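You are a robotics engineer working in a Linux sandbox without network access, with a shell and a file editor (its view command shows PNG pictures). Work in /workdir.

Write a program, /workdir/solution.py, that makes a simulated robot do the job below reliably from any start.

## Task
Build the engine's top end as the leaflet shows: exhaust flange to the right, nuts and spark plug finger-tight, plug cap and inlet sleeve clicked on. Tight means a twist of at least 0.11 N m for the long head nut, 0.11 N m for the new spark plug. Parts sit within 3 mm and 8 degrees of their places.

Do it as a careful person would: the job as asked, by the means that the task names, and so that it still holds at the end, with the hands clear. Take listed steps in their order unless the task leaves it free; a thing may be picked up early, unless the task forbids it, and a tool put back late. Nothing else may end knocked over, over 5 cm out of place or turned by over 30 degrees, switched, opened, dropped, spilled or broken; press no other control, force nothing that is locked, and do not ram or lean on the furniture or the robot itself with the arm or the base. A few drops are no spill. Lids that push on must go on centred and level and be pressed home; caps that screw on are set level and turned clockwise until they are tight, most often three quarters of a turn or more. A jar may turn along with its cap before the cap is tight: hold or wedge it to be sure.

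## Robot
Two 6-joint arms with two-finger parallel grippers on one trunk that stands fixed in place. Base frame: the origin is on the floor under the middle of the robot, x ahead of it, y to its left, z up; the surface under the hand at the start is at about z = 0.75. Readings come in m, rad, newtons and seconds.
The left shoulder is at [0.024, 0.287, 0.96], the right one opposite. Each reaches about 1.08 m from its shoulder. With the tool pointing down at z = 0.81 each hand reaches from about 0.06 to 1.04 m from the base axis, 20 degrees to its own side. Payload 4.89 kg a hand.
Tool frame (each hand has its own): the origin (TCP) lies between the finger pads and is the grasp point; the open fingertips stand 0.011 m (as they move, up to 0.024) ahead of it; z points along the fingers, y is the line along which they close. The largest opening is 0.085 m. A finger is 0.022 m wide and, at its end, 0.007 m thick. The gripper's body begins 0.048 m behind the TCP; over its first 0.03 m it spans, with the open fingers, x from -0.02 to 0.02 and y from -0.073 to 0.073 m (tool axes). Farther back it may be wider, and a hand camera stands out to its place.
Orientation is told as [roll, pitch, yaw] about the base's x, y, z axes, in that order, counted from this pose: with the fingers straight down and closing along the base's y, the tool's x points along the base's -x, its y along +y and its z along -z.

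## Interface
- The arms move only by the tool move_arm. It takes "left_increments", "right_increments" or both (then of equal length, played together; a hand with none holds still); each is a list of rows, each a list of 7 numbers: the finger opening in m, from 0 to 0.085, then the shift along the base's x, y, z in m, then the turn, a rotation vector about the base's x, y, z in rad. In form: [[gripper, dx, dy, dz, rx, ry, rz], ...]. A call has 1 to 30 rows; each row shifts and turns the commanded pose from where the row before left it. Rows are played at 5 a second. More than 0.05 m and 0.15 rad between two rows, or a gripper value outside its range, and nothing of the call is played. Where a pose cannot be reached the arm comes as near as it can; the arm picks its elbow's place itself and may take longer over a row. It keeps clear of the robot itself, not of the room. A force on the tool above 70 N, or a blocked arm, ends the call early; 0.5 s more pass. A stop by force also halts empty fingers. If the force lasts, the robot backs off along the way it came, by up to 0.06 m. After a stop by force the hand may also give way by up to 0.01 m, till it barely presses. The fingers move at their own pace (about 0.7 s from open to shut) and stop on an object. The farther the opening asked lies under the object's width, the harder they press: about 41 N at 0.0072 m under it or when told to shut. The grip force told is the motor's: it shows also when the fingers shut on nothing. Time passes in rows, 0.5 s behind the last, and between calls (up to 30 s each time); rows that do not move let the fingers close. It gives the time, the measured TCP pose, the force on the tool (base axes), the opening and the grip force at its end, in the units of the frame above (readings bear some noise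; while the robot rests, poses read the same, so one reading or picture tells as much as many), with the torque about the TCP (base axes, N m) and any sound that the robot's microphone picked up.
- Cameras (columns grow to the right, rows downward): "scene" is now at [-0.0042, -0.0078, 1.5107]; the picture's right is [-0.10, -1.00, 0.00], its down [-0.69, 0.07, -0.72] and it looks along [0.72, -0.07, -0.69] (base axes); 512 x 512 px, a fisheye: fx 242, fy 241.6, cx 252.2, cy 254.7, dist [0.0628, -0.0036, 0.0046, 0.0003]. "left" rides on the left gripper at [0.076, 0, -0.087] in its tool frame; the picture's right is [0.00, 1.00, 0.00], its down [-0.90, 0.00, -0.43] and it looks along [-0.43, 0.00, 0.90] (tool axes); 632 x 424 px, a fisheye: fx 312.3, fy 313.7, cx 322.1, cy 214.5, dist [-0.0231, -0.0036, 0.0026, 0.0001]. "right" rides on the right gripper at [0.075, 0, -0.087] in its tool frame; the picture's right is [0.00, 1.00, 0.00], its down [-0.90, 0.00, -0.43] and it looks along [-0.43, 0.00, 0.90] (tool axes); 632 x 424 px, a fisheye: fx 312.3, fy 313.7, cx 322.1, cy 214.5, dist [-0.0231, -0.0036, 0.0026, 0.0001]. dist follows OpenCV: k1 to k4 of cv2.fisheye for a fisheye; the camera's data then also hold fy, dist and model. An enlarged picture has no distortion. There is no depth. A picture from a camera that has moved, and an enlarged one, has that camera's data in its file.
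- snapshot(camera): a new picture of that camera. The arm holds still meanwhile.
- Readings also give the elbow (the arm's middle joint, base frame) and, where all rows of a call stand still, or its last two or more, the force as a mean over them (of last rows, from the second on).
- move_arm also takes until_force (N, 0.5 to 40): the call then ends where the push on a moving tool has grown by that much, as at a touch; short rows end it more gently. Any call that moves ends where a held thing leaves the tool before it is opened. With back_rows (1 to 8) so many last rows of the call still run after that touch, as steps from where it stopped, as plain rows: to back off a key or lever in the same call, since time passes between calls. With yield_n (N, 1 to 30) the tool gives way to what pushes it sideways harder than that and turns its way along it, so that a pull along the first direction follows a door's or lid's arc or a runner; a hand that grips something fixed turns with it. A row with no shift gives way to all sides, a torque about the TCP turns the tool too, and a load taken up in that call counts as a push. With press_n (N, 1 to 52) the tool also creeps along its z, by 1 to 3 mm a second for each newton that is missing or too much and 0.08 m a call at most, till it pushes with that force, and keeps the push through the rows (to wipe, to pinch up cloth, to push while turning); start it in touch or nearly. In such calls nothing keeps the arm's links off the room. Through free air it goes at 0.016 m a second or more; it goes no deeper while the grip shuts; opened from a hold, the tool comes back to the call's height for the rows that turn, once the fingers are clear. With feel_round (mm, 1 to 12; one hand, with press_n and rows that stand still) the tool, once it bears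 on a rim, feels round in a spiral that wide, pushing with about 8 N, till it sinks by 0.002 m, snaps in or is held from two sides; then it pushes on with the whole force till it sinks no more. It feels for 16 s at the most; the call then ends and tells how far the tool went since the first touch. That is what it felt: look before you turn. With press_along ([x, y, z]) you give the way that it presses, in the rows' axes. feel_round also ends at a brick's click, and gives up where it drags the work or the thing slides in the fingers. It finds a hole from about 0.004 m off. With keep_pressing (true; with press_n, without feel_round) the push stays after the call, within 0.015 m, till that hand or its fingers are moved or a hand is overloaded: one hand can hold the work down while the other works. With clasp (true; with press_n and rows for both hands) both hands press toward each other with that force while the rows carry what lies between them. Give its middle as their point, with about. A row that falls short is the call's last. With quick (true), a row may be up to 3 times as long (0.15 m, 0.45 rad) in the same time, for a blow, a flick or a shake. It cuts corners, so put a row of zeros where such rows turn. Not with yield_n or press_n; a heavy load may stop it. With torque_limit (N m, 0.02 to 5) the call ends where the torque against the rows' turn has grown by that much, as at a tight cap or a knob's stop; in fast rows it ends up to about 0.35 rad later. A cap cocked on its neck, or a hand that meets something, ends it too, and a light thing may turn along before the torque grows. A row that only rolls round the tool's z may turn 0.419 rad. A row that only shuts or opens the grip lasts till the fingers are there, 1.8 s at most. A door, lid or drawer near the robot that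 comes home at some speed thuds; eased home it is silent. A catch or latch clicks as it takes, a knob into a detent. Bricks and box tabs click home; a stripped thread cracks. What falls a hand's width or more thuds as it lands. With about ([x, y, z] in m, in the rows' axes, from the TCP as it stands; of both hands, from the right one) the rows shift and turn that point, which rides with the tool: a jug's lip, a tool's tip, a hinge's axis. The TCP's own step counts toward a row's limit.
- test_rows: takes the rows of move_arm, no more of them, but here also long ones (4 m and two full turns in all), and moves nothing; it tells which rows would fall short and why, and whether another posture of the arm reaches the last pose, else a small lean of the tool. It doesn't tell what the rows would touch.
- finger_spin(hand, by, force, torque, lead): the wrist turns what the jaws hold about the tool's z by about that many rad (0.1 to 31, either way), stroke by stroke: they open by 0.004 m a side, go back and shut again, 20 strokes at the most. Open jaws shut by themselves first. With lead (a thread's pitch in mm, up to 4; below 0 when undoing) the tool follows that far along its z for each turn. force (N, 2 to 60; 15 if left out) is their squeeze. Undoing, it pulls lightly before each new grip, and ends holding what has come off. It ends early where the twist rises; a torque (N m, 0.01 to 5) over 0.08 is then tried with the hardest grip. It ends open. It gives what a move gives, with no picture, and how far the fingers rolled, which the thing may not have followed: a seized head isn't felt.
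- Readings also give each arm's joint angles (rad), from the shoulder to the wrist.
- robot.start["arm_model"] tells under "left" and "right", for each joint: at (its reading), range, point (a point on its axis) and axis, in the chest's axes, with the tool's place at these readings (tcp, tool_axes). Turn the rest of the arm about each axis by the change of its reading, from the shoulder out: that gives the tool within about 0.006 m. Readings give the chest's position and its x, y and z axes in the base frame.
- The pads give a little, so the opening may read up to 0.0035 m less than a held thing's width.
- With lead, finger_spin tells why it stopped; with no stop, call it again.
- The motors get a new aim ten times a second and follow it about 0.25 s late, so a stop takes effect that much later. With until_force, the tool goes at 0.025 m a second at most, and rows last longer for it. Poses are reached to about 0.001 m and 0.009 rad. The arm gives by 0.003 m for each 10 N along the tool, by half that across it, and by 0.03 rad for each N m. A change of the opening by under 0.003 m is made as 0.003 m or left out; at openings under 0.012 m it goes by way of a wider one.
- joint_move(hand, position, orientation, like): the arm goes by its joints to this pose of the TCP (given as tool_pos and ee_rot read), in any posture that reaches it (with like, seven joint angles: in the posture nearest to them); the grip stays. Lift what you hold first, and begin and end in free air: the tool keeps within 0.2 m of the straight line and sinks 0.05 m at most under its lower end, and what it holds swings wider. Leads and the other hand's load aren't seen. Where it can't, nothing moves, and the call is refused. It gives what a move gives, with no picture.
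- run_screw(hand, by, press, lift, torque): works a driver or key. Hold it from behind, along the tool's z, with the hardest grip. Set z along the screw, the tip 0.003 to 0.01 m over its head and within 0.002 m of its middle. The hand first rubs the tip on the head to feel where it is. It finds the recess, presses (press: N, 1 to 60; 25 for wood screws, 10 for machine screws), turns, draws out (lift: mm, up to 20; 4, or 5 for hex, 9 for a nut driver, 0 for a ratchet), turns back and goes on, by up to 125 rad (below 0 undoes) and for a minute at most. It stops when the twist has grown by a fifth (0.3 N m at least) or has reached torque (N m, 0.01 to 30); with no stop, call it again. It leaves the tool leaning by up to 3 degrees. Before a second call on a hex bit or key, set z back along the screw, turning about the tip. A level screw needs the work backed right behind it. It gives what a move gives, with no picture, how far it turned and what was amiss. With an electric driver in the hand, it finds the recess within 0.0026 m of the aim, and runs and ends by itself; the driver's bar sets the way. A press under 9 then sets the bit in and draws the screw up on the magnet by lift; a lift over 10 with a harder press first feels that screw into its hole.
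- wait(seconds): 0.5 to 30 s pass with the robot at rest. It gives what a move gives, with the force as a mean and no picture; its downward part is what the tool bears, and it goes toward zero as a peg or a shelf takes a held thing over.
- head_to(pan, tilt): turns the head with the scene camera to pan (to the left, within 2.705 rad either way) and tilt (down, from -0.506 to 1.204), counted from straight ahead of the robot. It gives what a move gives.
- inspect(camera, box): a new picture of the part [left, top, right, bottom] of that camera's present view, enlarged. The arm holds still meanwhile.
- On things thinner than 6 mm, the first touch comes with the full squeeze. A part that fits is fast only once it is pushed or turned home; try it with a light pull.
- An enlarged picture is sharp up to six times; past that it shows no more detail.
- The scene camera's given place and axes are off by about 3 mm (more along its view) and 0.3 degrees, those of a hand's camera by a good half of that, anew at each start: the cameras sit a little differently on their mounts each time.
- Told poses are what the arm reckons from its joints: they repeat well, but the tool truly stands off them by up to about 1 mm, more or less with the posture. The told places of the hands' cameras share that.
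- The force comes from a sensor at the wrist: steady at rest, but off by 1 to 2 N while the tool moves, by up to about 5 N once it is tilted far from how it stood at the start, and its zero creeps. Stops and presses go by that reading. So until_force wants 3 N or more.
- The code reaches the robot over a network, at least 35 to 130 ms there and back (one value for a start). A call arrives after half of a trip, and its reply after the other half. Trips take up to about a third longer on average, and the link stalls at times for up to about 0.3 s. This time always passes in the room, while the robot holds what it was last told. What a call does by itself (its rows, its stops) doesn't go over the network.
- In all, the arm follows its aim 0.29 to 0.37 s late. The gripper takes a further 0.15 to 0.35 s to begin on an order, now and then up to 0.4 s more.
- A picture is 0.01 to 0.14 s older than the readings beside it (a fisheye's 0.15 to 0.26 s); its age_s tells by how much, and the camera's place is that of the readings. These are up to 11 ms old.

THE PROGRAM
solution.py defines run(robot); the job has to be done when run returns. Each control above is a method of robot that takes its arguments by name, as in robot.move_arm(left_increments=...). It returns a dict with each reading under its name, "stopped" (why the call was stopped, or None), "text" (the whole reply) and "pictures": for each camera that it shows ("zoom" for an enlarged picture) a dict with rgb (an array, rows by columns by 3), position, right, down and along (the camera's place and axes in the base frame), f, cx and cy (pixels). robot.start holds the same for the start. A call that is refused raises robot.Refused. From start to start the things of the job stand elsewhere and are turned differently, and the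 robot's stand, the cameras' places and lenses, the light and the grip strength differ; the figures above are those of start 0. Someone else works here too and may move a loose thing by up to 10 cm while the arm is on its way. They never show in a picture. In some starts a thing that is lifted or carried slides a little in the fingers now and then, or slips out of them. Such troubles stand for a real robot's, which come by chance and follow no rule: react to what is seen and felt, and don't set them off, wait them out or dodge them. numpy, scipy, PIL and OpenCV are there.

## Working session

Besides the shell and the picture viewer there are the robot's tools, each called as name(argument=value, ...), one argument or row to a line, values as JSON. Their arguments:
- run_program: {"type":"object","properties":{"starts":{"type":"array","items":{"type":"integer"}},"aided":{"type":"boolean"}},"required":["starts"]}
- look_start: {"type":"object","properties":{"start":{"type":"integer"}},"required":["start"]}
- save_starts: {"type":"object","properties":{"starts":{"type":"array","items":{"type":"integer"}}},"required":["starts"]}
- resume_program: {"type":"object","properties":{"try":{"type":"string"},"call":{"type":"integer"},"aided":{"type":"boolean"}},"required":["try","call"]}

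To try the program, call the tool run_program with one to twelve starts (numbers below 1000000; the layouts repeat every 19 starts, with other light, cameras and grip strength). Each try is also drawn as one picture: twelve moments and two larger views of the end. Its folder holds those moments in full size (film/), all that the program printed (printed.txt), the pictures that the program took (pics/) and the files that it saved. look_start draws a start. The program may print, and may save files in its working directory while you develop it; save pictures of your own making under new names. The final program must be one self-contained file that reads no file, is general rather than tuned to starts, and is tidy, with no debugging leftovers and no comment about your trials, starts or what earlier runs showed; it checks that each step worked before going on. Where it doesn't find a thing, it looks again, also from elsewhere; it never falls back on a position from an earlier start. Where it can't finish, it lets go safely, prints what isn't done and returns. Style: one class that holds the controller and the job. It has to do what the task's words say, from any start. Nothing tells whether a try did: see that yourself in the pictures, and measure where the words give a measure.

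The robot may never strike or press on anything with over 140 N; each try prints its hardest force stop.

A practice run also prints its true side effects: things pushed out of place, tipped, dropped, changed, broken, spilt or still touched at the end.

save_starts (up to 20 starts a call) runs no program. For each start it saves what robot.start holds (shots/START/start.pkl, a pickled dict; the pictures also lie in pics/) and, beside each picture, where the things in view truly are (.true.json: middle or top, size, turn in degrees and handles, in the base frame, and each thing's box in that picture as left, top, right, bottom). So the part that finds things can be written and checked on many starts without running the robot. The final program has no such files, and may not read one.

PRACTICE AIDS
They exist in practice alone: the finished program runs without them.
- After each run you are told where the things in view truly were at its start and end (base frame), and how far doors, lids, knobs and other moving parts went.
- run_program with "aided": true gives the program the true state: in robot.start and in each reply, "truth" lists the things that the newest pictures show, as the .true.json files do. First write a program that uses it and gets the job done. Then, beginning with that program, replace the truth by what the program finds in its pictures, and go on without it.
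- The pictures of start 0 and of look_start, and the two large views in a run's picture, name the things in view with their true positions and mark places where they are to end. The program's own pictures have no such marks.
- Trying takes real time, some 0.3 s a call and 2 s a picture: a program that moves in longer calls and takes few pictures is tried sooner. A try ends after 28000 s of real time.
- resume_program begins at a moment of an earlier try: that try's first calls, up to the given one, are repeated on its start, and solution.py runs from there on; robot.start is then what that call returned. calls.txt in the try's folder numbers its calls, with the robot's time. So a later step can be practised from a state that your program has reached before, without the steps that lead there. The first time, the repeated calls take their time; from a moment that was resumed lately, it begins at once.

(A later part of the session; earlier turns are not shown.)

```bash
cd /workdir; cat src/h_fit.py
```

```text
    # ------------------------------------------------------------ fitting

    def built_up(self, but=None):
        """The fitted parts that are tall enough to hide something, as boxes."""
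        return [b for part in self.fitted if part.kind is not but and part.kind.height > 0.01 for b in solids(part.kind, part.pose)]

    def engine_in(self, view, hand, guide, screens=()):
        """The engine's frame, shifted to where a picture shows the guide: the engine or a part on it."""
        engine = self.arms[hand].engine
        start = engine if guide is ENGINE else engine @ inverse(self.engine) @ next(part.pose for part in self.fitted if part.kind is guide)
        pose, quality = fit_part(guide, start, [view], [0.7 * MM, 0.7 * MM, 0.2 * MM, 0, 0, 0.001 if guide is ENGINE else 0.02],
                                 screens=[*screens, *self.built_up(but=guide)])
        return shifted(engine, (pose - start)[:3, 3] * [1, 1, 0]) if quality >= FAIR_FIT else engine

    def line_up(self, hand, seat, goal):
        """Hold the part just over the way into its seat. Gives the seat as this hand finds it."""
        arm, sort = self.arms[hand], seat.kind
        hover = self.pulled_in(hand, self.holding_at(hand, arm.engine @ goal, seat.entry + HOVER), 0.004)
        asides = [shifted(hover, 0.01 * UP + way * heading(yaw_of(hover) + side))
                  for way, side in ((-0.07, 0), (-0.085, 0.9), (-0.085, -0.9), (-0.1, 1.6), (-0.1, -1.6)) if is_large(sort)]
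        asides = [pose for pose in asides if self.room(hand, pose, self.obstacles(), load=load_balls(arm.held)) > 0.012]
        self.travel(hand, asides[0] if asides else hover)
        view = self.look(hand, carry(arm.engine @ goal, [0, 0, seat.entry]), 0.06 if is_large(sort) else 0.045)
        pose = self.engine_in(view, hand, seat.guide, solids(sort, view.tool @ arm.held.grip)) @ goal
        if asides:
            self.travel(hand, hover)
        self.check_grip(hand)
        ready = self.holding_at(hand, pose, seat.entry + 2.5 * MM)
        if -1 < self.room(hand, ready, self.obstacles()) < -1.5 * MM or angle_between(ready[:3, 2], hover[:3, 2]) > 0.35:
            raise Setback(f"the {sort.name} sits askew in the fingers")
        self.settle(hand, ready)
        return pose

    def lower(self, hand, seat, pose):
        """Take the held part down into its seat, feeling round wherever it catches. Tells whether it went."""
        arm, height, slack = self.arms[hand], seat.free, (3 if is_large(seat.kind) else 1.5) * MM
        for _ in range(4):
            before = self.height_over(hand, pose)
            self.feel(hand, (height - before - seat.beyond) * UP, 5, 3 * MM if before - height > 0.012 else 1.5 * MM)
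            if self.height_over(hand, pose) < height + slack:
                return True
            self.play(hand, [arm.aim] * 3, press_n=8, feel_round=3, press_along=[0, 0, -1])
            if self.height_over(hand, pose) < height + slack:
                return True
            if self.height_over(hand, pose) > before - 4 * MM:
                return False
        return False

    def insert(self, hand, seat, goal):
        """Bring the held part into its seat as far as it goes freely. Gives the seat as this hand finds it."""
        height = seat.free
        for _ in range(3):
            pose = self.line_up(hand, seat, goal)
            if self.lower(hand, seat, pose):
                if seat.let_go and self.height_over(hand, pose) < height - 1.5 * MM:
                    self.feel(hand, (height - self.height_over(hand, pose)) * UP, 4)
                self.check_grip(hand)
                if self.height_over(hand, pose) < height + 3 * MM:
                    return pose
            self.glide(hand, shifted(self.arms[hand].aim, (seat.entry + 6 * MM - self.height_over(hand, pose)) * UP), pace=0.012)
            self.check_grip(hand)
        raise Setback(f"the {seat.kind.name} does not go in")

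    def screw_down(self, hand, seat, pose, grip):
        """Spin the part in the fingers until it is finger-tight. Tells whether it is."""
        arm, sort = self.arms[hand], seat.kind
        for _ in range(7):
            self.reading = self.robot.finger_spin(hand=hand, by=31, lead=THREAD_PITCH, torque=FINGER_TIGHT)
            arm.aim, arm.opening, arm.held = self.tool(hand), self.gap(hand), None
            if self.reading["stopped"]:
                twists = re.findall(r"([0-9.]+) N m", self.reading["stopped"])
                return "rose to the torque" in self.reading["stopped"] or any(float(twist) >= TIGHT_ENOUGH for twist in twists)
            expected = upright((arm.aim @ inverse(grip.tool))[:3, 3], yaw_of(arm.aim @ inverse(grip.tool)))
            seen, quality = fit_part(sort, expected, [self.look_at(hand, sort, expected)], [0.5 * MM, 0.5 * MM, 2.5 * MM, 0, 0, 0.3])
            sunk = min((expected - seen)[2, 3], (expected - pose)[2, 3])
            if quality >= FAIR_FIT and sunk > MM:
                self.glide(hand, shifted(arm.aim, -sunk * UP))
        return False

    def finish(self, hand, seat, pose, grip):
        """Screw the part down if its step asks for that, let go and draw back. Tells whether it is fast."""
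        self.delivered = True
        if seat.finish == "screw":
            fast = self.screw_down(hand, seat, pose, grip)
        else:
            fast = seat.finish == "set"
            self.release(hand, 0.02 if seat.kind is FOOT_GASKET else RELEASE_PLAY)
        self.withdraw(hand, solids(seat.kind, shifted(pose, (seat.entry if seat.finish != "set" else 0) * UP)))
        return fast

    def fit_in_seat(self, hand, seat, view):
        """The pose, in the engine's frame, of a part in or over its seat that suits a picture best, and how well."""
        sort = seat.kind
        engine = self.engine_in(view, hand, seat.guide, solids(sort, self.engine @ seat.pose))
        screens = [] if sort.height > 0.02 or seat.pose[2, 3] > 0.1 else solids(ENGINE, engine)[6:]
        play = 1.2 * MM if is_large(sort) else 0.6 * MM
        fits = []
        for rise in [0, *np.arange(4 * MM, seat.entry + 4 * MM, 6 * MM)]:
            spread = [play, play, 2.2 * MM if rise else 0.7 * MM, 0.02, 0.02, 0.3 * (seat.finish == "screw") + 0.01]
            pose, quality = fit_part(sort, shifted(engine @ seat.pose, rise * UP), [view], spread, screens=screens)
            if sort is BARREL:
                turned, margin = flange_side(pose, view)
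                pose = turned if margin > 0.15 else pose
            if sort.hue:
                quality *= min(hue_share(sort, pose, engine, view) / 0.8, 1)
            fits.append((inverse(engine) @ pose, quality - 0.05 * (rise > 0) - 0.15 * (rise > max(seat.let_go, 0.014))))
            if quality > GOOD_FIT + 0.1:
                break
        return max(fits, key=lambda fit: fit[1])

    def find_in_seat(self, hand, seat):
        """Look at a seat, from further sides if in doubt. Gives the pose of the part in or over it, or None."""
        sort, place, fits = seat.kind, seat.pose[:3, 3], []
        outward = np.arctan2(place[1], place[0]) if place[:2].any() else np.pi
        self.arms[hand].opening = WIDE_OPEN
        for side in (0, 0.8, -0.8):
            self.fitted.append(SimpleNamespace(kind=sort, pose=shifted(self.engine @ seat.pose, 0.012 * UP)))
            try:
                view = self.look_from_above(hand, carry(self.engine @ seat.pose, [0, 0, sort.height]), 0.075, 0.21, 0.45, outward + side)
            finally:
                self.fitted.pop()
            fits += [] if view is None else [self.fit_in_seat(hand, seat, view)]
            if fits and fits[-1][1] > GOOD_FIT:
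                break
        pose, quality = max(fits, key=lambda fit: fit[1], default=(None, 0))
        return pose if quality > SEATED_FIT else None

    def touch(self, seat, place, rise, near):
        """Bring the fingertips down on a part that is at most rise above a place. Gives the hand that did."""
        boxes = self.obstacles()
        ways = [(self.station_cost(hand, pose @ poke.tool, poke.width, rise, boxes) + poke.cost
                 + 30 * np.linalg.norm((pose @ poke.tool - near)[:2, 3]), hand, poke, pose @ poke.tool)
                for hand in HANDS for pose in likenesses(seat.kind, self.engine @ place) for poke in seat.kind.pokes]
        cost, hand, poke, tool = min(ways, key=lambda way: way[0])
        if cost == np.inf:
            raise Setback(f"the {seat.kind.name} cannot be pressed down")
        self.take_over(hand)
        self.arms[hand].opening = poke.width
        self.travel(hand, shifted(self.arms[hand].engine @ inverse(self.engine) @ tool, (rise + 0.012) * UP))
        self.feel(hand, -(rise + 0.017) * UP, 4, 2.5 * MM)
        return hand

    def press_down(self, seat, near):
        """Press one side of a gasket that hangs on the studs down. Gives the place pressed."""
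        hand = self.touch(seat, seat.pose, seat.let_go, near)
        pressed = self.tool(hand)
        self.withdraw(hand)
        return pressed

    def click_on(self, seat, found):
        """Press a part harder and harder until it is heard to snap home. Tells whether it was."""
        hand = self.touch(seat, seat.pose, (found - seat.pose)[2, 3] + 3 * MM, self.engine @ seat.pose)
        arm = self.arms[hand]
        for force in (15, 28, 40, 52):
            self.play(hand, [arm.aim] * 5, press_n=force, press_along=[0, 0, -1])
            if self.snapped:
                break
        self.play(hand, [arm.aim] * 3, press_n=1, press_along=[0, 0, -1])
        self.withdraw(hand, solids(seat.kind, self.engine @ found))
        return self.snapped

    def rework(self, seat, found):
        """Take hold again of a part that is not home yet and finish it. Tells whether it is then fast."""
        part = sighting(seat.kind, self.engine @ found, None)
        move = self.fitting_move(part, seat)
        if move is None:
            raise Setback(f"the {seat.kind.name} cannot be taken hold of again")
        hand, arm = move.hand, self.arms[move.hand]
        pose = arm.engine @ inverse(self.engine) @ move.start
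        self.take_over(hand)
        arm.opening = move.opening
        self.travel(hand, self.hover_over(pose @ move.grip.tool, seat.kind, pose))
        if self.feel(hand, (pose @ move.grip.tool - arm.aim)[:3, 3], 6, 4 * MM):
            raise Setback(f"a finger came down on something beside the {seat.kind.name}")
        self.take_hold(hand, seat.kind, pose, move.grip)
        home = shifted(pose, (seat.pose - found)[2, 3] * UP)
        if seat.finish == "set":
            self.lower(hand, seat, home)
        return self.finish(hand, seat, home, move.grip)

    # ------------------------------------------------------------ the job

    def recover(self, seat):
        """After a setback: put back what is still held, get both hands empty and clear, and look for what has fallen."""
        fallen = []
        for hand in HANDS:
            arm = self.arms[hand]
            if self.is_parked(hand):
                continue
            self.play(hand, [arm.aim] * 2)
            if arm.held is not None and not self.is_holding(hand):
                self.last_seen = (self.tool(hand) @ arm.held.grip)[:3, 3]
                self.delivered |= np.linalg.norm((self.last_seen - (self.engine @ seat.pose)[:3, 3])[:2]) < 5 * MM
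                fallen.append(arm.held.kind)
            if self.is_holding(hand) and not self.delivered:
                try:
                    self.withdraw(hand)
                    self.set_down(hand, arm.held.home, blind=True)
                    continue
                except Setback as trouble:
                    print(f"While putting it back: {trouble}.")
                    if self.is_holding(hand):
                        self.feel(hand, (self.engine - arm.aim)[2, 3] * UP, 4, 4 * MM)
            self.release(hand)
            self.withdraw(hand)
        if fallen and not self.delivered:
            self.survey(fallen, self.last_seen, 1)

    def install(self, seat):
        """Carry out one step of the leaflet and see that it worked."""
        self.mishaps, self.delivered = [], False
        hand, fast, side, presses, upset = HANDS[0], False, self.engine, 0, False
        for _ in range(ATTEMPTS):
            try:
                if upset:
                    self.recover(seat)
                    upset = False
                if not self.delivered:
                    move = self.fetch(seat)
                    hand, side = move.hand, move.goal @ move.grip.tool
                    fast, presses, self.snapped = False, 0, False
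                    goal = shifted(inverse(self.engine) @ move.goal, -seat.let_go * UP)
                    fast = self.finish(hand, seat, self.insert(hand, seat, goal), move.grip)
                found = self.find_in_seat(hand, seat)
                if found is not None and is_home(seat, found) and (fast or seat.finish == "set" or presses > 1):
                    self.fitted.append(SimpleNamespace(kind=seat.kind, pose=self.engine @ upright(seat.pose[:3, 3], yaw_of(found))))
                    return
                if seat.kind is FOOT_GASKET:
                    side = self.engine @ upright((0, 0, 0), np.pi / 2) @ inverse(self.engine) @ self.press_down(seat, side)
                elif found is not None and seat.finish == "click":
                    fast, presses = self.click_on(seat, found), presses + 1
                elif found is not None:
                    fast = self.rework(seat, found)
                else:
                    self.delivered, self.last_seen = False, self.engine[:3, 3]
                    raise Setback(f"the {seat.kind.name} is not in its place")
            except (Setback, self.robot.Refused) as trouble:
                print(f"Trying again: {trouble}.")
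                upset = True
        raise Unfinished(f"the {seat.kind.name} could not be fitted")

    def prepare(self):
        self.find_station()
        for hand in HANDS:
            if not any(self.calibrate(hand) > GOOD_FIT for _ in range(3)):
                raise Unfinished(f"the {hand} camera cannot make out the engine")
            self.move_map(self.arms[hand].engine)
        self.last_seen = carry(self.engine, [-0.08, -0.46, 0])
        for effort in range(2):
            self.survey(KINDS, self.last_seen, effort)

    def stand_down(self):
        """End with both hands empty and clear of the work."""
        for attempt in range(3):
            try:
                if attempt or any(arm.held is not None for arm in self.arms.values()):
                    self.recover(LEAFLET[min(len(self.fitted), len(LEAFLET) - 1)])
                for hand in HANDS:
                    self.park(hand)
                return
            except (Setback, self.robot.Refused) as trouble:
                print(f"While drawing back: {trouble}.")

    def build(self):
        try:
            self.prepare()
            for seat in LEAFLET:
                self.install(seat)
        except (Setback, Unfinished, self.robot.Refused) as trouble:
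            print(f"Stopped: {trouble}.")
        if self.engine is not None:
            self.stand_down()
        left = [seat.kind.name for seat in LEAFLET[len(self.fitted):]]
        print("Not done: " + ", ".join(left) + "." if left else "The top end is built.")


def run(robot):
    TopEndBuilder(robot).build()
```

```bash
cd /workdir; cat src/g_handle.py
```

```text
    # ------------------------------------------------------------ picking up and setting down

    def look_at(self, hand, sort, pose):
        return self.look(hand, middle_of(sort, pose), max(1.25 * sort.radius, 0.025))

    def measure(self, sort, pose, views, slack):
        """Where a part rests, from close pictures, and how well that suits them."""
        if is_lying(pose):
            sway = 0.07 * (sort is PLUG)
            return fit_part(sort, pose, views, [0.4 * MM, slack, slack, 0.04, sway, sway], pose[:3, :3])
        twist = 0.04 * bool(sort.period)
        level = fit_part(sort, pose, views, [slack, slack, 0.5 * MM, 0, 0, twist])
        if (sort is WASHER or is_large(sort)) and (level[1] < GOOD_FIT or pose[2, 2] < 0.99):
            tilted = fit_part(sort, level[0], views, [slack, slack, 2.5 * MM, 0.1, 0.1, twist])
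            if tilted[1] > level[1] + 0.15 * (pose[2, 2] >= 0.99):
                return tilted
        return level

    def make_out(self, sort, pose, view):
        """Like measure, for a part that has only been sighted: it may lie another way round, or lean."""
        fits = [self.measure(sort, way, [view], 1.2 * MM) for way in mistakable(sort, pose)]
        best = max(fits, key=lambda fit: fit[1])
        for way in leanings(sort, pose, view.pose[:3, 3]) if is_large(sort) and best[1] < GOOD_FIT else []:
            fit = fit_part(sort, way, [view], [2.5 * MM, 2.5 * MM, 3 * MM, 0.07, 0.07, 0.05])
            if fit[1] > max(best[1] + 0.05, GOOD_FIT):
                best = fit
            if best[1] > GOOD_FIT + 0.12:
                break
        return best

    def revisit(self, hand, part, side=None):
        """Look again at a part and its neighbours. Gives the part as it is now, or None if it is not there."""
        sort, middle = part.kind, middle_of(part.kind, part.pose)
        self.arms[hand].opening = WIDE_OPEN
        view = self.look_from_above(hand, middle, 0.16, 0.27 + sort.height / 2, 0.15, side)
        if view is None:
            return part
        self.take_stock(view, middle, 0.12, [sort], 0.75)
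        again = [other for other in self.parts_of(sort) if np.linalg.norm(middle_of(sort, other.pose) - middle) < 0.012]
        part = again[0] if again else part
        part.views = [self.look_at(hand, sort, part.pose)]
        pose, quality = self.make_out(sort, part.pose, part.views[0])
        self.loose = [other for other in self.loose if other is not part]
        if quality < (GOOD_FIT + 0.1 if not again else SEATED_FIT if part.score < 1 else 0):
            return None
        self.loose.append(part)
        if quality >= FAIR_FIT:
            part.pose = pose
        if sort is BARREL:
            part.pose, margin = flange_side(part.pose, part.views[0])
            if margin < 0.2:
                raise Setback("the exhaust flange cannot be made out")
        return part

    def pick(self, move):
        hand, grip, sort, pose = move.hand, move.grip, move.part.kind, move.start
        arm = self.arms[hand]
        self.take_over(hand)
        arm.opening = move.opening
        self.travel(hand, self.hover_over(pose @ grip.tool, sort, pose))
        view = self.look_at(hand, sort, pose)
        if sort is PLUG:
            pose, _ = self.measure(sort, pose, [*move.part.views, view], 1.5 * MM)
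        pose, quality = self.measure(sort, pose, [view], 1.2 * MM)
        if quality < FAIR_FIT:
            raise Setback(f"the {sort.name} is not as it was seen")
        grasp = shifted(pose @ grip.tool, self.headroom(pose @ grip.tool, grip.width) * UP)
        flat = sort.height < 5 * MM and lowest_tip(grasp) > pose[2, 3] - MM
        self.glide(hand, self.hover_over(grasp, sort, pose, 3 * MM), pace=0.015)
        touched = self.feel(hand, (grasp - arm.aim)[:3, 3] - 4 * MM * flat * UP, 6, (1.5 if flat else 4) * MM)
        if touched and (self.tool(hand) - grasp)[2, 3] > 2 * MM:
            raise Setback(f"a finger came down on something beside the {sort.name}")
        if touched and not flat:
            self.glide(hand, shifted(arm.aim, 0.9 * MM * UP))
        else:
            self.play(hand, [arm.aim] * 2)
        self.take_hold(hand, sort, pose, grip)
        self.loose = [part for part in self.loose if part is not move.part]
        self.glide(hand, shifted(arm.aim, 0.028 * UP), pace=0.012)
        self.check_grip(hand)

    def take_hold(self, hand, sort, pose, grip):
        self.arms[hand].span = grip.width
        self.set_jaws(hand, grip.width - sort.squeeze)
        if not (self.is_squeezing(hand) and -8 * MM < self.gap(hand) - grip.width < 4 * MM):
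            raise Setback(f"the fingers did not close on the {sort.name}")
        self.arms[hand].held = SimpleNamespace(kind=sort, home=pose, width=self.gap(hand), grip=inverse(self.tool(hand)) @ pose)

    def hover_over(self, grasp, sort, pose, margin=0.012):
        """The grasp pose, raised until the fingertips clear the part's top by a margin."""
        top = max(middle[2] + abs(axes[2]) @ half for middle, axes, half, _ in solids(sort, pose))
        way = pose[:3, 2] / pose[2, 2] if is_large(sort) else UP
        return shifted(grasp, (top + margin - lowest_tip(grasp)) * way)

    def is_holding(self, hand):
        arm = self.arms[hand]
        return arm.held is not None and self.is_squeezing(hand) and self.gap(hand) > arm.held.width - 2.6 * MM

    def check_grip(self, hand):
        """Measure how the held part sits in the fingers, allowing for more slip only if less does not explain it.

        A sleeve that is squashed out of round cannot be measured.
        """
        held = self.arms[hand].held
        if not self.is_holding(hand):
            raise Setback(f"the {held.kind.name} has left the fingers")
        if held.kind is SLEEVE and self.gap(hand) < self.arms[hand].span - 2 * MM:
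            return
        view = self.look_at(hand, held.kind, self.tool(hand) @ held.grip)
        spread = np.array([0.6, 0.7, 0.6, 30, 30, 10] if is_large(held.kind) else [0.6, 0.4, 0.6, 4, 20, 4]) * MM
        fits = []
        for looser in (1, 3, 8):
            slip = np.power(looser, [1, 0.5, 1, 0.5, 1, 1]) * spread
            pose, quality = fit_part(held.kind, view.tool @ held.grip, [view], slip, view.tool[:3, :3])
            fits.append((quality - 0.06 * len(fits), pose))
            if quality > GOOD_FIT:
                break
        quality, pose = max(fits, key=lambda fit: fit[0])
        if quality < FAIR_FIT:
            raise Setback(f"the {held.kind.name} cannot be made out in the fingers")
        held.grip = inverse(view.tool) @ pose

    def holding_at(self, hand, pose, rise=0.0):
        """The tool pose that holds the part rise above a pose."""
        return shifted(pose, rise * UP) @ inverse(self.arms[hand].held.grip)

    def height_over(self, hand, pose):
        """How high the held part is above a pose."""
        return (self.tool(hand) @ self.arms[hand].held.grip - pose)[2, 3]

    def release(self, hand, play=RELEASE_PLAY):
        arm = self.arms[hand]
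        self.set_jaws(hand, max(self.gap(hand), arm.span - 2 * MM) + play)
        arm.held, arm.span = None, 0.0

    def withdraw(self, hand, also=()):
        """Raise the hand until it is clear of all that stands on the bench, and of the boxes given."""
        arm, boxes = self.arms[hand], [b for b in [*self.obstacles(), *also] if b[2][2] < 0.5]
        load = None if arm.held is None else load_balls(arm.held)
        for rise in np.arange(0, 0.16, 0.004):
            pose = self.pulled_in(hand, shifted(arm.aim, rise * UP), 0.003)
            if self.room(hand, pose, boxes, load=load) > 9 * MM:
                break
        self.glide(hand, pose, pace=0.015)

    def set_down(self, hand, pose, blind=False):
        """Set the held part down in a pose and let go. Blind, it is not looked at and felt down from higher up."""
        arm = self.arms[hand]
        sort, margin = arm.held.kind, 0.022 if blind else 5 * MM
        self.travel(hand, self.holding_at(hand, pose, 0.028))
        if not blind:
            self.check_grip(hand)
        self.glide(hand, self.holding_at(hand, pose, margin), pace=0.012)
        if self.feel(hand, -(margin + 8 * MM) * UP, 3, 1 * MM):
            self.glide(hand, shifted(arm.aim, 0.8 * MM * UP))
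        elif not blind:
            raise Setback(f"the {sort.name} met no support")
        self.release(hand)
        self.loose.append(sighting(sort, pose, pose[:3, 3] + UP))
        self.glide(hand, self.hover_over(arm.aim, sort, pose), pace=0.015)

    def choose(self, seat):
        """The next move towards a seat. While there is none, look again, each time with more effort."""
        sort = seat.kind
        for effort in range(5):
            move = self.next_move(self.parts_of(sort), seat) or (effort > 1 and self.clearing_move(self.parts_of(sort)))
            if move:
                return move
            for part in self.parts_of(sort):
                self.revisit(self.hands_for(part.pose[:3, 3])[0], part, np.pi + effort)
            if effort < 4:
                self.survey([sort], self.last_seen, effort)
        raise Unfinished(f"no {sort.name} can be {'taken' if self.parts_of(sort) else 'found'}")

    def fetch(self, seat):
        """Find a part for a seat, stand it up or shift it as needed, and take it. Gives the last move."""
        for _ in range(10):
            move = self.choose(seat)
            self.last_seen = move.part.pose[:3, 3]
            self.mishaps.append(move)
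            part = self.revisit(move.hand, move.part, yaw_of(move.start @ move.grip.tool))
            self.mishaps.pop()
            move = part and (self.next_move([part], seat) if part.kind is seat.kind else self.staging_move(part, seat_for(part.kind)))
            if move is None:
                continue
            self.mishaps.append(move)
            self.pick(move)
            if move.fits:
                return move
            self.set_down(move.hand, move.goal)
            self.mishaps.pop()
        raise Setback(f"the {seat.kind.name} has not come to stand ready")
```

```bash
cd /workdir; cat src/0_head.py src/a_geo.py src/b_space.py
```

```text
"""Builds the top end of the engine with two arms, guided by the cameras and by touch.

Every part has an edge model. A part is found by matching its model in a plan view, measured by
fitting the model to close pictures, measured again in the fingers, put in its place under a force
guard, and looked at once more before the next step. Lengths are metres; MM marks millimetres.
"""
import itertools
import re
from types import SimpleNamespace

import cv2
import numpy as np
from scipy.spatial.transform import Rotation

MM = 0.001
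UP = np.array([0.0, 0.0, 1.0])
HANDS = ("left", "right")
BENCH_HEIGHT = 0.75
WIDE_OPEN = 0.085
ROLL_LIMIT = 2.95
FAINT_EDGE = 0.02
EDGE_NOISE = 0.5 * MM
FAIR_FIT = 0.3
SEATED_FIT = 0.42
GOOD_FIT = 0.55
QUARTERS = [(1, 1), (-1, 1), (-1, -1), (1, -1)]
PICK_PLAY = 9 * MM
RELEASE_PLAY = 5 * MM
HOVER = 22 * MM
EDGE_MARGIN = 0.12
THREAD_PITCH = 1.25
FINGER_TIGHT = 0.2
TIGHT_ENOUGH = 0.15
PRESSING = 22.0
ATTEMPTS = 10


class Setback(Exception):
    """A step went wrong in a way that another attempt may put right."""


class Unfinished(Exception):
    """The job cannot go on."""


# ---------------------------------------------------------------- geometry

def unit(v):
    v = np.asarray(v, float)
    return v / np.maximum(np.linalg.norm(v, axis=-1, keepdims=True), 1e-12)


def wrap(angle, period=2 * np.pi):
    return (angle + period / 2) % period - period / 2


def heading(angle):
    return np.array([np.cos(angle), np.sin(angle), 0.0])


def turn(vector):
    return cv2.Rodrigues(np.asarray(vector, float))[0]


def turn_between(a, b):
    """The rotation vector that takes orientation a to orientation b."""
    return Rotation.from_matrix(b @ a.T).as_rotvec()


def angle_between(a, b):
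    return float(np.arccos(np.clip(unit(a) @ unit(b), -1, 1)))


def swing(a, b):
    """The shortest rotation vector from direction a to direction b."""
    return unit(np.cross(a, b)) * angle_between(a, b)


def frame(position=(0, 0, 0), axes=np.eye(3)):
    pose = np.eye(4)
    pose[:3, :3], pose[:3, 3] = axes, position
    return pose


def upright(position, yaw=0.0):
    return frame(position, turn(UP * yaw))


def lying(position, yaw):
    """A pose whose z axis lies level along the heading, with its x axis up."""
    along = heading(yaw)
    return frame(position, np.column_stack([UP, np.cross(along, UP), along]))


def downward(position, yaw=0.0, lean=0.0):
    """A tool pose with the camera on the side of the heading; lean tips the hand to that side."""
    return frame(position, turn(UP * yaw) @ turn([0, lean, 0]) @ np.diag([1.0, -1.0, -1.0]))


def shifted(pose, by):
    return frame(pose[:3, 3] + by, pose[:3, :3])


def carry(pose, points):
    return np.asarray(points, float) @ pose[:3, :3].T + pose[:3, 3]


def yaw_of(pose):
    return float(np.arctan2(pose[1, 0], pose[0, 0]))


def inverse(pose):
    return frame(-pose[:3, :3].T @ pose[:3, 3], pose[:3, :3].T)


# ---------------------------------------------------------------- pictures

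def make_view(picture):
    axes = np.column_stack([picture["right"], picture["down"], picture["along"]])
    return SimpleNamespace(
        image=cv2.GaussianBlur(picture["rgb"].astype(np.float32) / 255, (0, 0), 0.7),
        pose=frame(picture["position"], Rotation.from_matrix(axes).as_matrix()), dist=picture.get("dist"), fingers=[],
        focal=np.array([picture["f"], picture.get("fy", picture["f"])]), centre=np.array([picture["cx"], picture["cy"]]))


def remounted(view, change):
    """The view as it would be with the lens shifted and turned on its mount."""
    return SimpleNamespace(**{**vars(view), "pose": view.lens @ change @ inverse(view.lens) @ view.pose})


def project(view, points):
    local = (np.asarray(points, float) - view.pose[:3, 3]) @ view.pose[:3, :3]
    if view.dist is None:
        scale = 1 / np.maximum(local[..., 2], 1e-3)
    else:
        radius = np.maximum(np.hypot(local[..., 0], local[..., 1]), 1e-9)
        angle = np.arctan2(radius, local[..., 2])
        scale = angle * np.polyval([*view.dist[::-1], 1], angle ** 2) / radius
    return local[..., :2] * scale[..., None] * view.focal + view.centre


def sample(view, pixels):
    """Colours at an array (rows, columns, 2) of pixel places; NaN outside the picture."""
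    pixels = np.clip(pixels, -9, 9999).astype(np.float32)
    return cv2.remap(view.image, pixels[..., 0], pixels[..., 1], cv2.INTER_LINEAR,
                     borderMode=cv2.BORDER_CONSTANT, borderValue=(np.nan,) * 3)


def in_picture(view, points):
    pixels = project(view, points)
    return ((pixels > 2) & (pixels < np.array(view.image.shape[1::-1]) - 3)).all(-1)


def plan_grid(pose, half, step):
    """Points of a square patch in the xy plane of a pose; rows run along x, columns along y."""
    count = int(round(half / step))
    line = np.arange(-count, count + 1) * step
    x, y = np.meshgrid(line, line, indexing="ij")
    return carry(pose, np.stack([x, y, np.zeros_like(x)], -1))


# ---------------------------------------------------------------- edge models
# An edge set has rows of (point, tangent, shade). Shade +1 or -1 asks for the brighter side to
# lie right or left of the tangent as the camera sees it; 0 takes either.

def ring(radius, z=0.0, x=0.0, y=0.0, shade=0, count=32, arc=(0, 2 * np.pi)):
    """A circle about z; seen from above, shade +1 means brighter outside."""
    a = arc[0] + (np.arange(count) + 0.5) * (arc[1] - arc[0]) / count
    c, s, one = np.cos(a), np.sin(a), np.ones(count)
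    return np.column_stack([x + radius * c, y + radius * s, z * one, -s, c, 0 * one, shade * one])


def line(a, b, shade=0, count=12):
    a, b = np.asarray(a, float), np.asarray(b, float)
    points = a + np.outer((np.arange(count) + 0.5) / count, b - a)
    return np.column_stack([points, np.tile([*unit(b - a), shade], (count, 1))])


def outline(corners, z, shade=0, count=12, trim=0.0):
    """The sides of a polygon given counter-clockwise, each cut short by trim at both ends."""
    corners = np.column_stack([corners, np.full(len(corners), z)])
    return np.vstack([line(a + trim * unit(b - a), b - trim * unit(b - a), shade, count)
                      for a, b in zip(corners, np.roll(corners, -1, 0))])


def flanks(eye, radius, low, high, x=0.0, y=0.0, shade=0, count=10):
    """The two outlines of a cylinder along z as seen from eye; shade +1 means brighter outside."""
    bearing = np.arctan2(eye[1] - y, eye[0] - x)
    spread = np.arccos(radius / max(np.hypot(eye[0] - x, eye[1] - y), 1.5 * radius))
    right, left = ([x + radius * np.cos(a), y + radius * np.sin(a)] for a in (bearing + spread, bearing - spread))
    return np.vstack([line([*right, low], [*right, high], shade, count), line([*left, high], [*left, low], shade, count)])


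def placed(pose, edges):
    return np.column_stack([carry(pose, edges[:, :3]), edges[:, 3:6] @ pose[:3, :3].T, edges[:, 6]])


def edge_pixels(view, edges):
    """Where edges fall in a picture, their normals there, and pixels per metre at each."""
    at = project(view, edges[:, :3])
    along = unit(project(view, edges[:, :3] + 1e-4 * edges[:, 3:6]) - at)
    scale = view.focal[0] / np.linalg.norm(edges[:, :3] - view.pose[:3, 3], axis=1)
    return at, np.column_stack([-along[:, 1], along[:, 0]]), scale


def edge_contrast(view, at, normal, shade, offsets):
    """The step in colour across each edge at offsets (pixels) along its normal."""
    along = np.column_stack([normal[:, 1], -normal[:, 0]])
    places = at[:, None] + offsets[..., None] * normal[:, None]
    step = sum(sample(view, places + normal[:, None] + k * along[:, None])
               - sample(view, places - normal[:, None] + k * along[:, None]) for k in (-1.5, 0, 1.5)) / 3
    size = np.nan_to_num(np.linalg.norm(step, axis=-1))
    return np.where(step.sum(-1) * shade[:, None] < 0, 0, size)


def find_edges(view, edges, reach):
    """For each model edge: the nearest clear picture edge within reach, its normal and a weight."""
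    at, normal, scale = edge_pixels(view, edges)
    span = np.maximum(reach * scale, 1.5)
    offsets = np.arange(-int(span.max() + 1.5), int(span.max() + 1.5) + 1, dtype=float)
    size = edge_contrast(view, at, normal, edges[:, 6], offsets)
    before, middle, after = size[:, :-2], size[:, 1:-1], size[:, 2:]
    nearness = np.exp(-0.5 * (offsets[1:-1] / span[:, None] / 0.7) ** 2) * (abs(offsets[1:-1]) <= span[:, None] + 0.5)
    merit = np.sqrt(middle) * nearness * ((middle >= before) & (middle > after))
    rows, best = np.arange(len(at)), merit.argmax(1)
    b, m, a = before[rows, best], middle[rows, best], after[rows, best]
    offset = offsets[1:-1][best] + np.clip(0.5 * (a - b) / np.maximum(2 * m - a - b, 1e-6), -0.5, 0.5)
    weight = np.clip((m - FAINT_EDGE) / (3 * FAINT_EDGE), 0, 1) * (merit[rows, best] > 0)
    return at + offset[:, None] * normal, normal / scale[:, None], weight


def linearise(scene, values, spread, targets):
    """How far each edge lies from its target along the normal, and how that grows with each value."""
    def misses(trial):
        return np.concatenate([((project(view, edges[:, :3]) - target) * normal).sum(1)
                               for (view, edges), (target, normal, *_) in zip(scene(trial), targets)])

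    miss = misses(values)
    return miss, np.column_stack([(misses(values + 1e-3 * nudge) - miss) / 1e-3 for nudge in np.diag(spread)])


def sweep_edges(scene, spread):
    """Try thousands of values within the spread and give those at which most edges show."""
    pairs = scene(0 * spread)
    pixels = [edge_pixels(view, edges) for view, edges in pairs]
    _, slope = linearise(scene, 0 * spread, spread, [(at, normal / scale[:, None]) for at, normal, scale in pixels])
    size = np.sqrt(np.mean((slope ** 2).sum(1)))
    step = max(0.1 * MM, size / 30)
    offsets = np.arange(-120, 121) * step
    shown = np.vstack([edge_contrast(view, at, normal, edges[:, 6], np.outer(scale, offsets))
                       for (view, edges), (at, normal, scale) in zip(pairs, pixels)])
    shown = np.tanh(shown / (5 * FAINT_EDGE)).astype(np.float32)
    dice = np.random.default_rng(0)
    rows = dice.permutation(len(slope))[:400]
    trials = dice.normal(size=(3000, len(spread)))
    for blur, width in ((0.15, 0.3), (0.08, 0.12), (0.04, 0.05), (0.02, 0)):
        table = cv2.GaussianBlur(shown[rows], (41, 1), max(blur * size / step, 0.5))
        columns = np.clip(np.rint(trials @ slope[rows].T / step).astype(int) + 120, 0, 240)
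        scores = table[np.arange(len(rows)), columns].mean(1) - 0.004 * (trials ** 2).sum(1)
        trials = np.repeat(trials[np.argsort(-scores)[:60]], 25, axis=0)
        trials += width * dice.normal(size=trials.shape)
    return trials[0] * spread


def fit_edges(scene, spread, reaches, sweep=True):
    """Find the values that lay a model's edges on the pictures' edges.

    scene(values) lists (view, edges); spread says how far each value may stray from zero.
    Gives the values and the share of the edges that then have a picture edge close by.
    """
    spread = np.maximum(spread, 1e-7)
    values = sweep_edges(scene, spread) if sweep else 0 * spread
    for reach in np.array(reaches) * MM:
        found = [find_edges(view, edges, reach) for view, edges in scene(values)]
        weight = np.concatenate([w for _, _, w in found])
        miss, slope = linearise(scene, values, spread, found)
        step = np.zeros(len(spread))
        for width in (reach, reach / 2, reach / 3, reach / 3):
            trust = weight / (1 + ((miss + slope @ step) / width) ** 2) ** 2 / EDGE_NOISE ** 2
            step = -np.linalg.solve(slope.T @ (slope * trust[:, None]) + np.eye(len(spread)),
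                                    slope.T @ (trust * miss) + values / spread)
        values = values + step * spread
    return values, float(np.mean((abs(miss + slope @ step) < 0.6 * reach) * np.minimum(2 * weight, 1)))


# ---------------------------------------------------------------- room for the hand

def box(pose, low, high, corner=0.0):
    """A box between two corners (mm) in a pose, its upright edges rounded by corner."""
    low, high = np.array(low) * MM, np.array(high) * MM
    return carry(pose, (low + high) / 2), pose[:3, :3], (high - low) / 2, corner * MM


def box_distances(points, boxes):
    """Signed distances, points by boxes."""
    def outside(a, b):
        return np.hypot(np.maximum(a, 0), np.maximum(b, 0)) + np.minimum(np.maximum(a, b), 0)

    middle, axes, half, corner = (np.array(column) for column in zip(*boxes))
    x, y, z = (abs((points[None] - middle[:, None]) @ axes) - half[:, None]).T
    return outside(outside(x + corner, y + corner) - corner, z)


def hidden(points, eye, boxes):
    """Which points the boxes, taken with square corners, hide from an eye."""
    covered = np.zeros(len(points), bool)
    for middle, axes, half, _ in boxes:
        start, way = (eye - middle) @ axes, (points - eye) @ axes + 1e-12
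        a, b = (-half - start) / way, (half - start) / way
        covered |= np.maximum(np.minimum(a, b).max(1), 0) < np.minimum(np.maximum(a, b).min(1), 0.998)
    return covered


def clearance(balls, boxes):
    return float((box_distances(balls[:, :3], boxes) - balls[:, 3:]).min())


def tip_reach(opening):
    """How far the fingertips stand ahead of the TCP."""
    return float(np.interp(opening / MM, [0, 12, 25, 40, 60, 85], [24.3, 24.3, 23.8, 22.5, 18.7, 11.0])) * MM


def lowest_tip(tool):
    """The height of the fingertips' lowest corner."""
    return carry(tool, [[x, 0, tip_reach(0.02)] for x in (-0.011, 0.011)])[:, 2].min()


def hand_balls(opening):
    """The gripper with its camera as balls (x, y, z, radius) in the tool frame."""
    half, tip = opening / 2 / MM, tip_reach(opening) / MM
    balls = [(0, 0, -118, 39), (0, 0, -155, 39), (0, 0, -195, 41), (-42, 0, -92, 17), (-42, 0, -108, 17),
             (82, 0, -97, 21), (55, 0, -114, 10), (0, 0, -68, 22)]
    for side in (-1, 1):
        for x in (-7.5, 0, 7.5):
            balls += [(x, side * (half + 3.5), tip - back, 3.5) for back in (3.5, 9, 16, 24, 32)]
        for x in (-5, 5):
            balls += [(x, side * (half + 7), tip - back, 6.5) for back in (12, 22, 32)]
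            balls += [(x, side * (half + out), tip - 45, 10) for out in (9, 22)]
            balls += [(x, side * (half / 2 + 38), tip / 2 - 57, 11), (x, side * 64, -68 - half / 3, 11)]
        balls += [(0, side * 20, -48, 20), (0, side * 30, -80, 21)]
    return np.array(balls) * MM


def finger_boxes(tool, opening):
    """The fingers and their links, for what they hide from the camera."""
    half, tip = opening / 2 / MM, tip_reach(opening) / MM
    return [box(tool, (-x, min(side * inner, side * outer), tip - far), (x, max(side * inner, side * outer), tip - near))
            for side in (-1, 1) for x, inner, outer, near, far in
            ((11.5, half + 0.6, half + 8, 0, 40), (9, half + 6, half + 14, 5, 40), (20, half + 1, half + 50, 36, 110))]


def finger_edges(opening):
    """The borders of the grey strip that each finger shows the camera, in the tool frame."""
    half, tip = opening / 2 / MM, tip_reach(opening) / MM
    found = []
    for side in (-1, 1):
        inner, outer = side * (half + 1.4), side * (half + 6.5)
        found += [line([11, inner, tip - 36], [11, inner, tip - 6], side, 40),
                  line([11, outer, tip - 16], [11, outer, tip - 36], side, 40),
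                  line([11, outer - side, tip - 37.4], [11, inner + side, tip - 37.4], side, 60)]
    return np.vstack(found) * [MM, MM, MM, 1, 1, 1, 1]


def unhidden(edges, eye, inside):
    """The edges from which the way to the eye does not pass through a solid."""
    steps = np.geomspace(0.8, 130, 36) * MM
    points = edges[:, None, :3] + unit(eye - edges[:, :3])[:, None] * steps[:, None]
    return edges[~inside(points.reshape(-1, 3)).reshape(len(edges), -1).any(1)]
```

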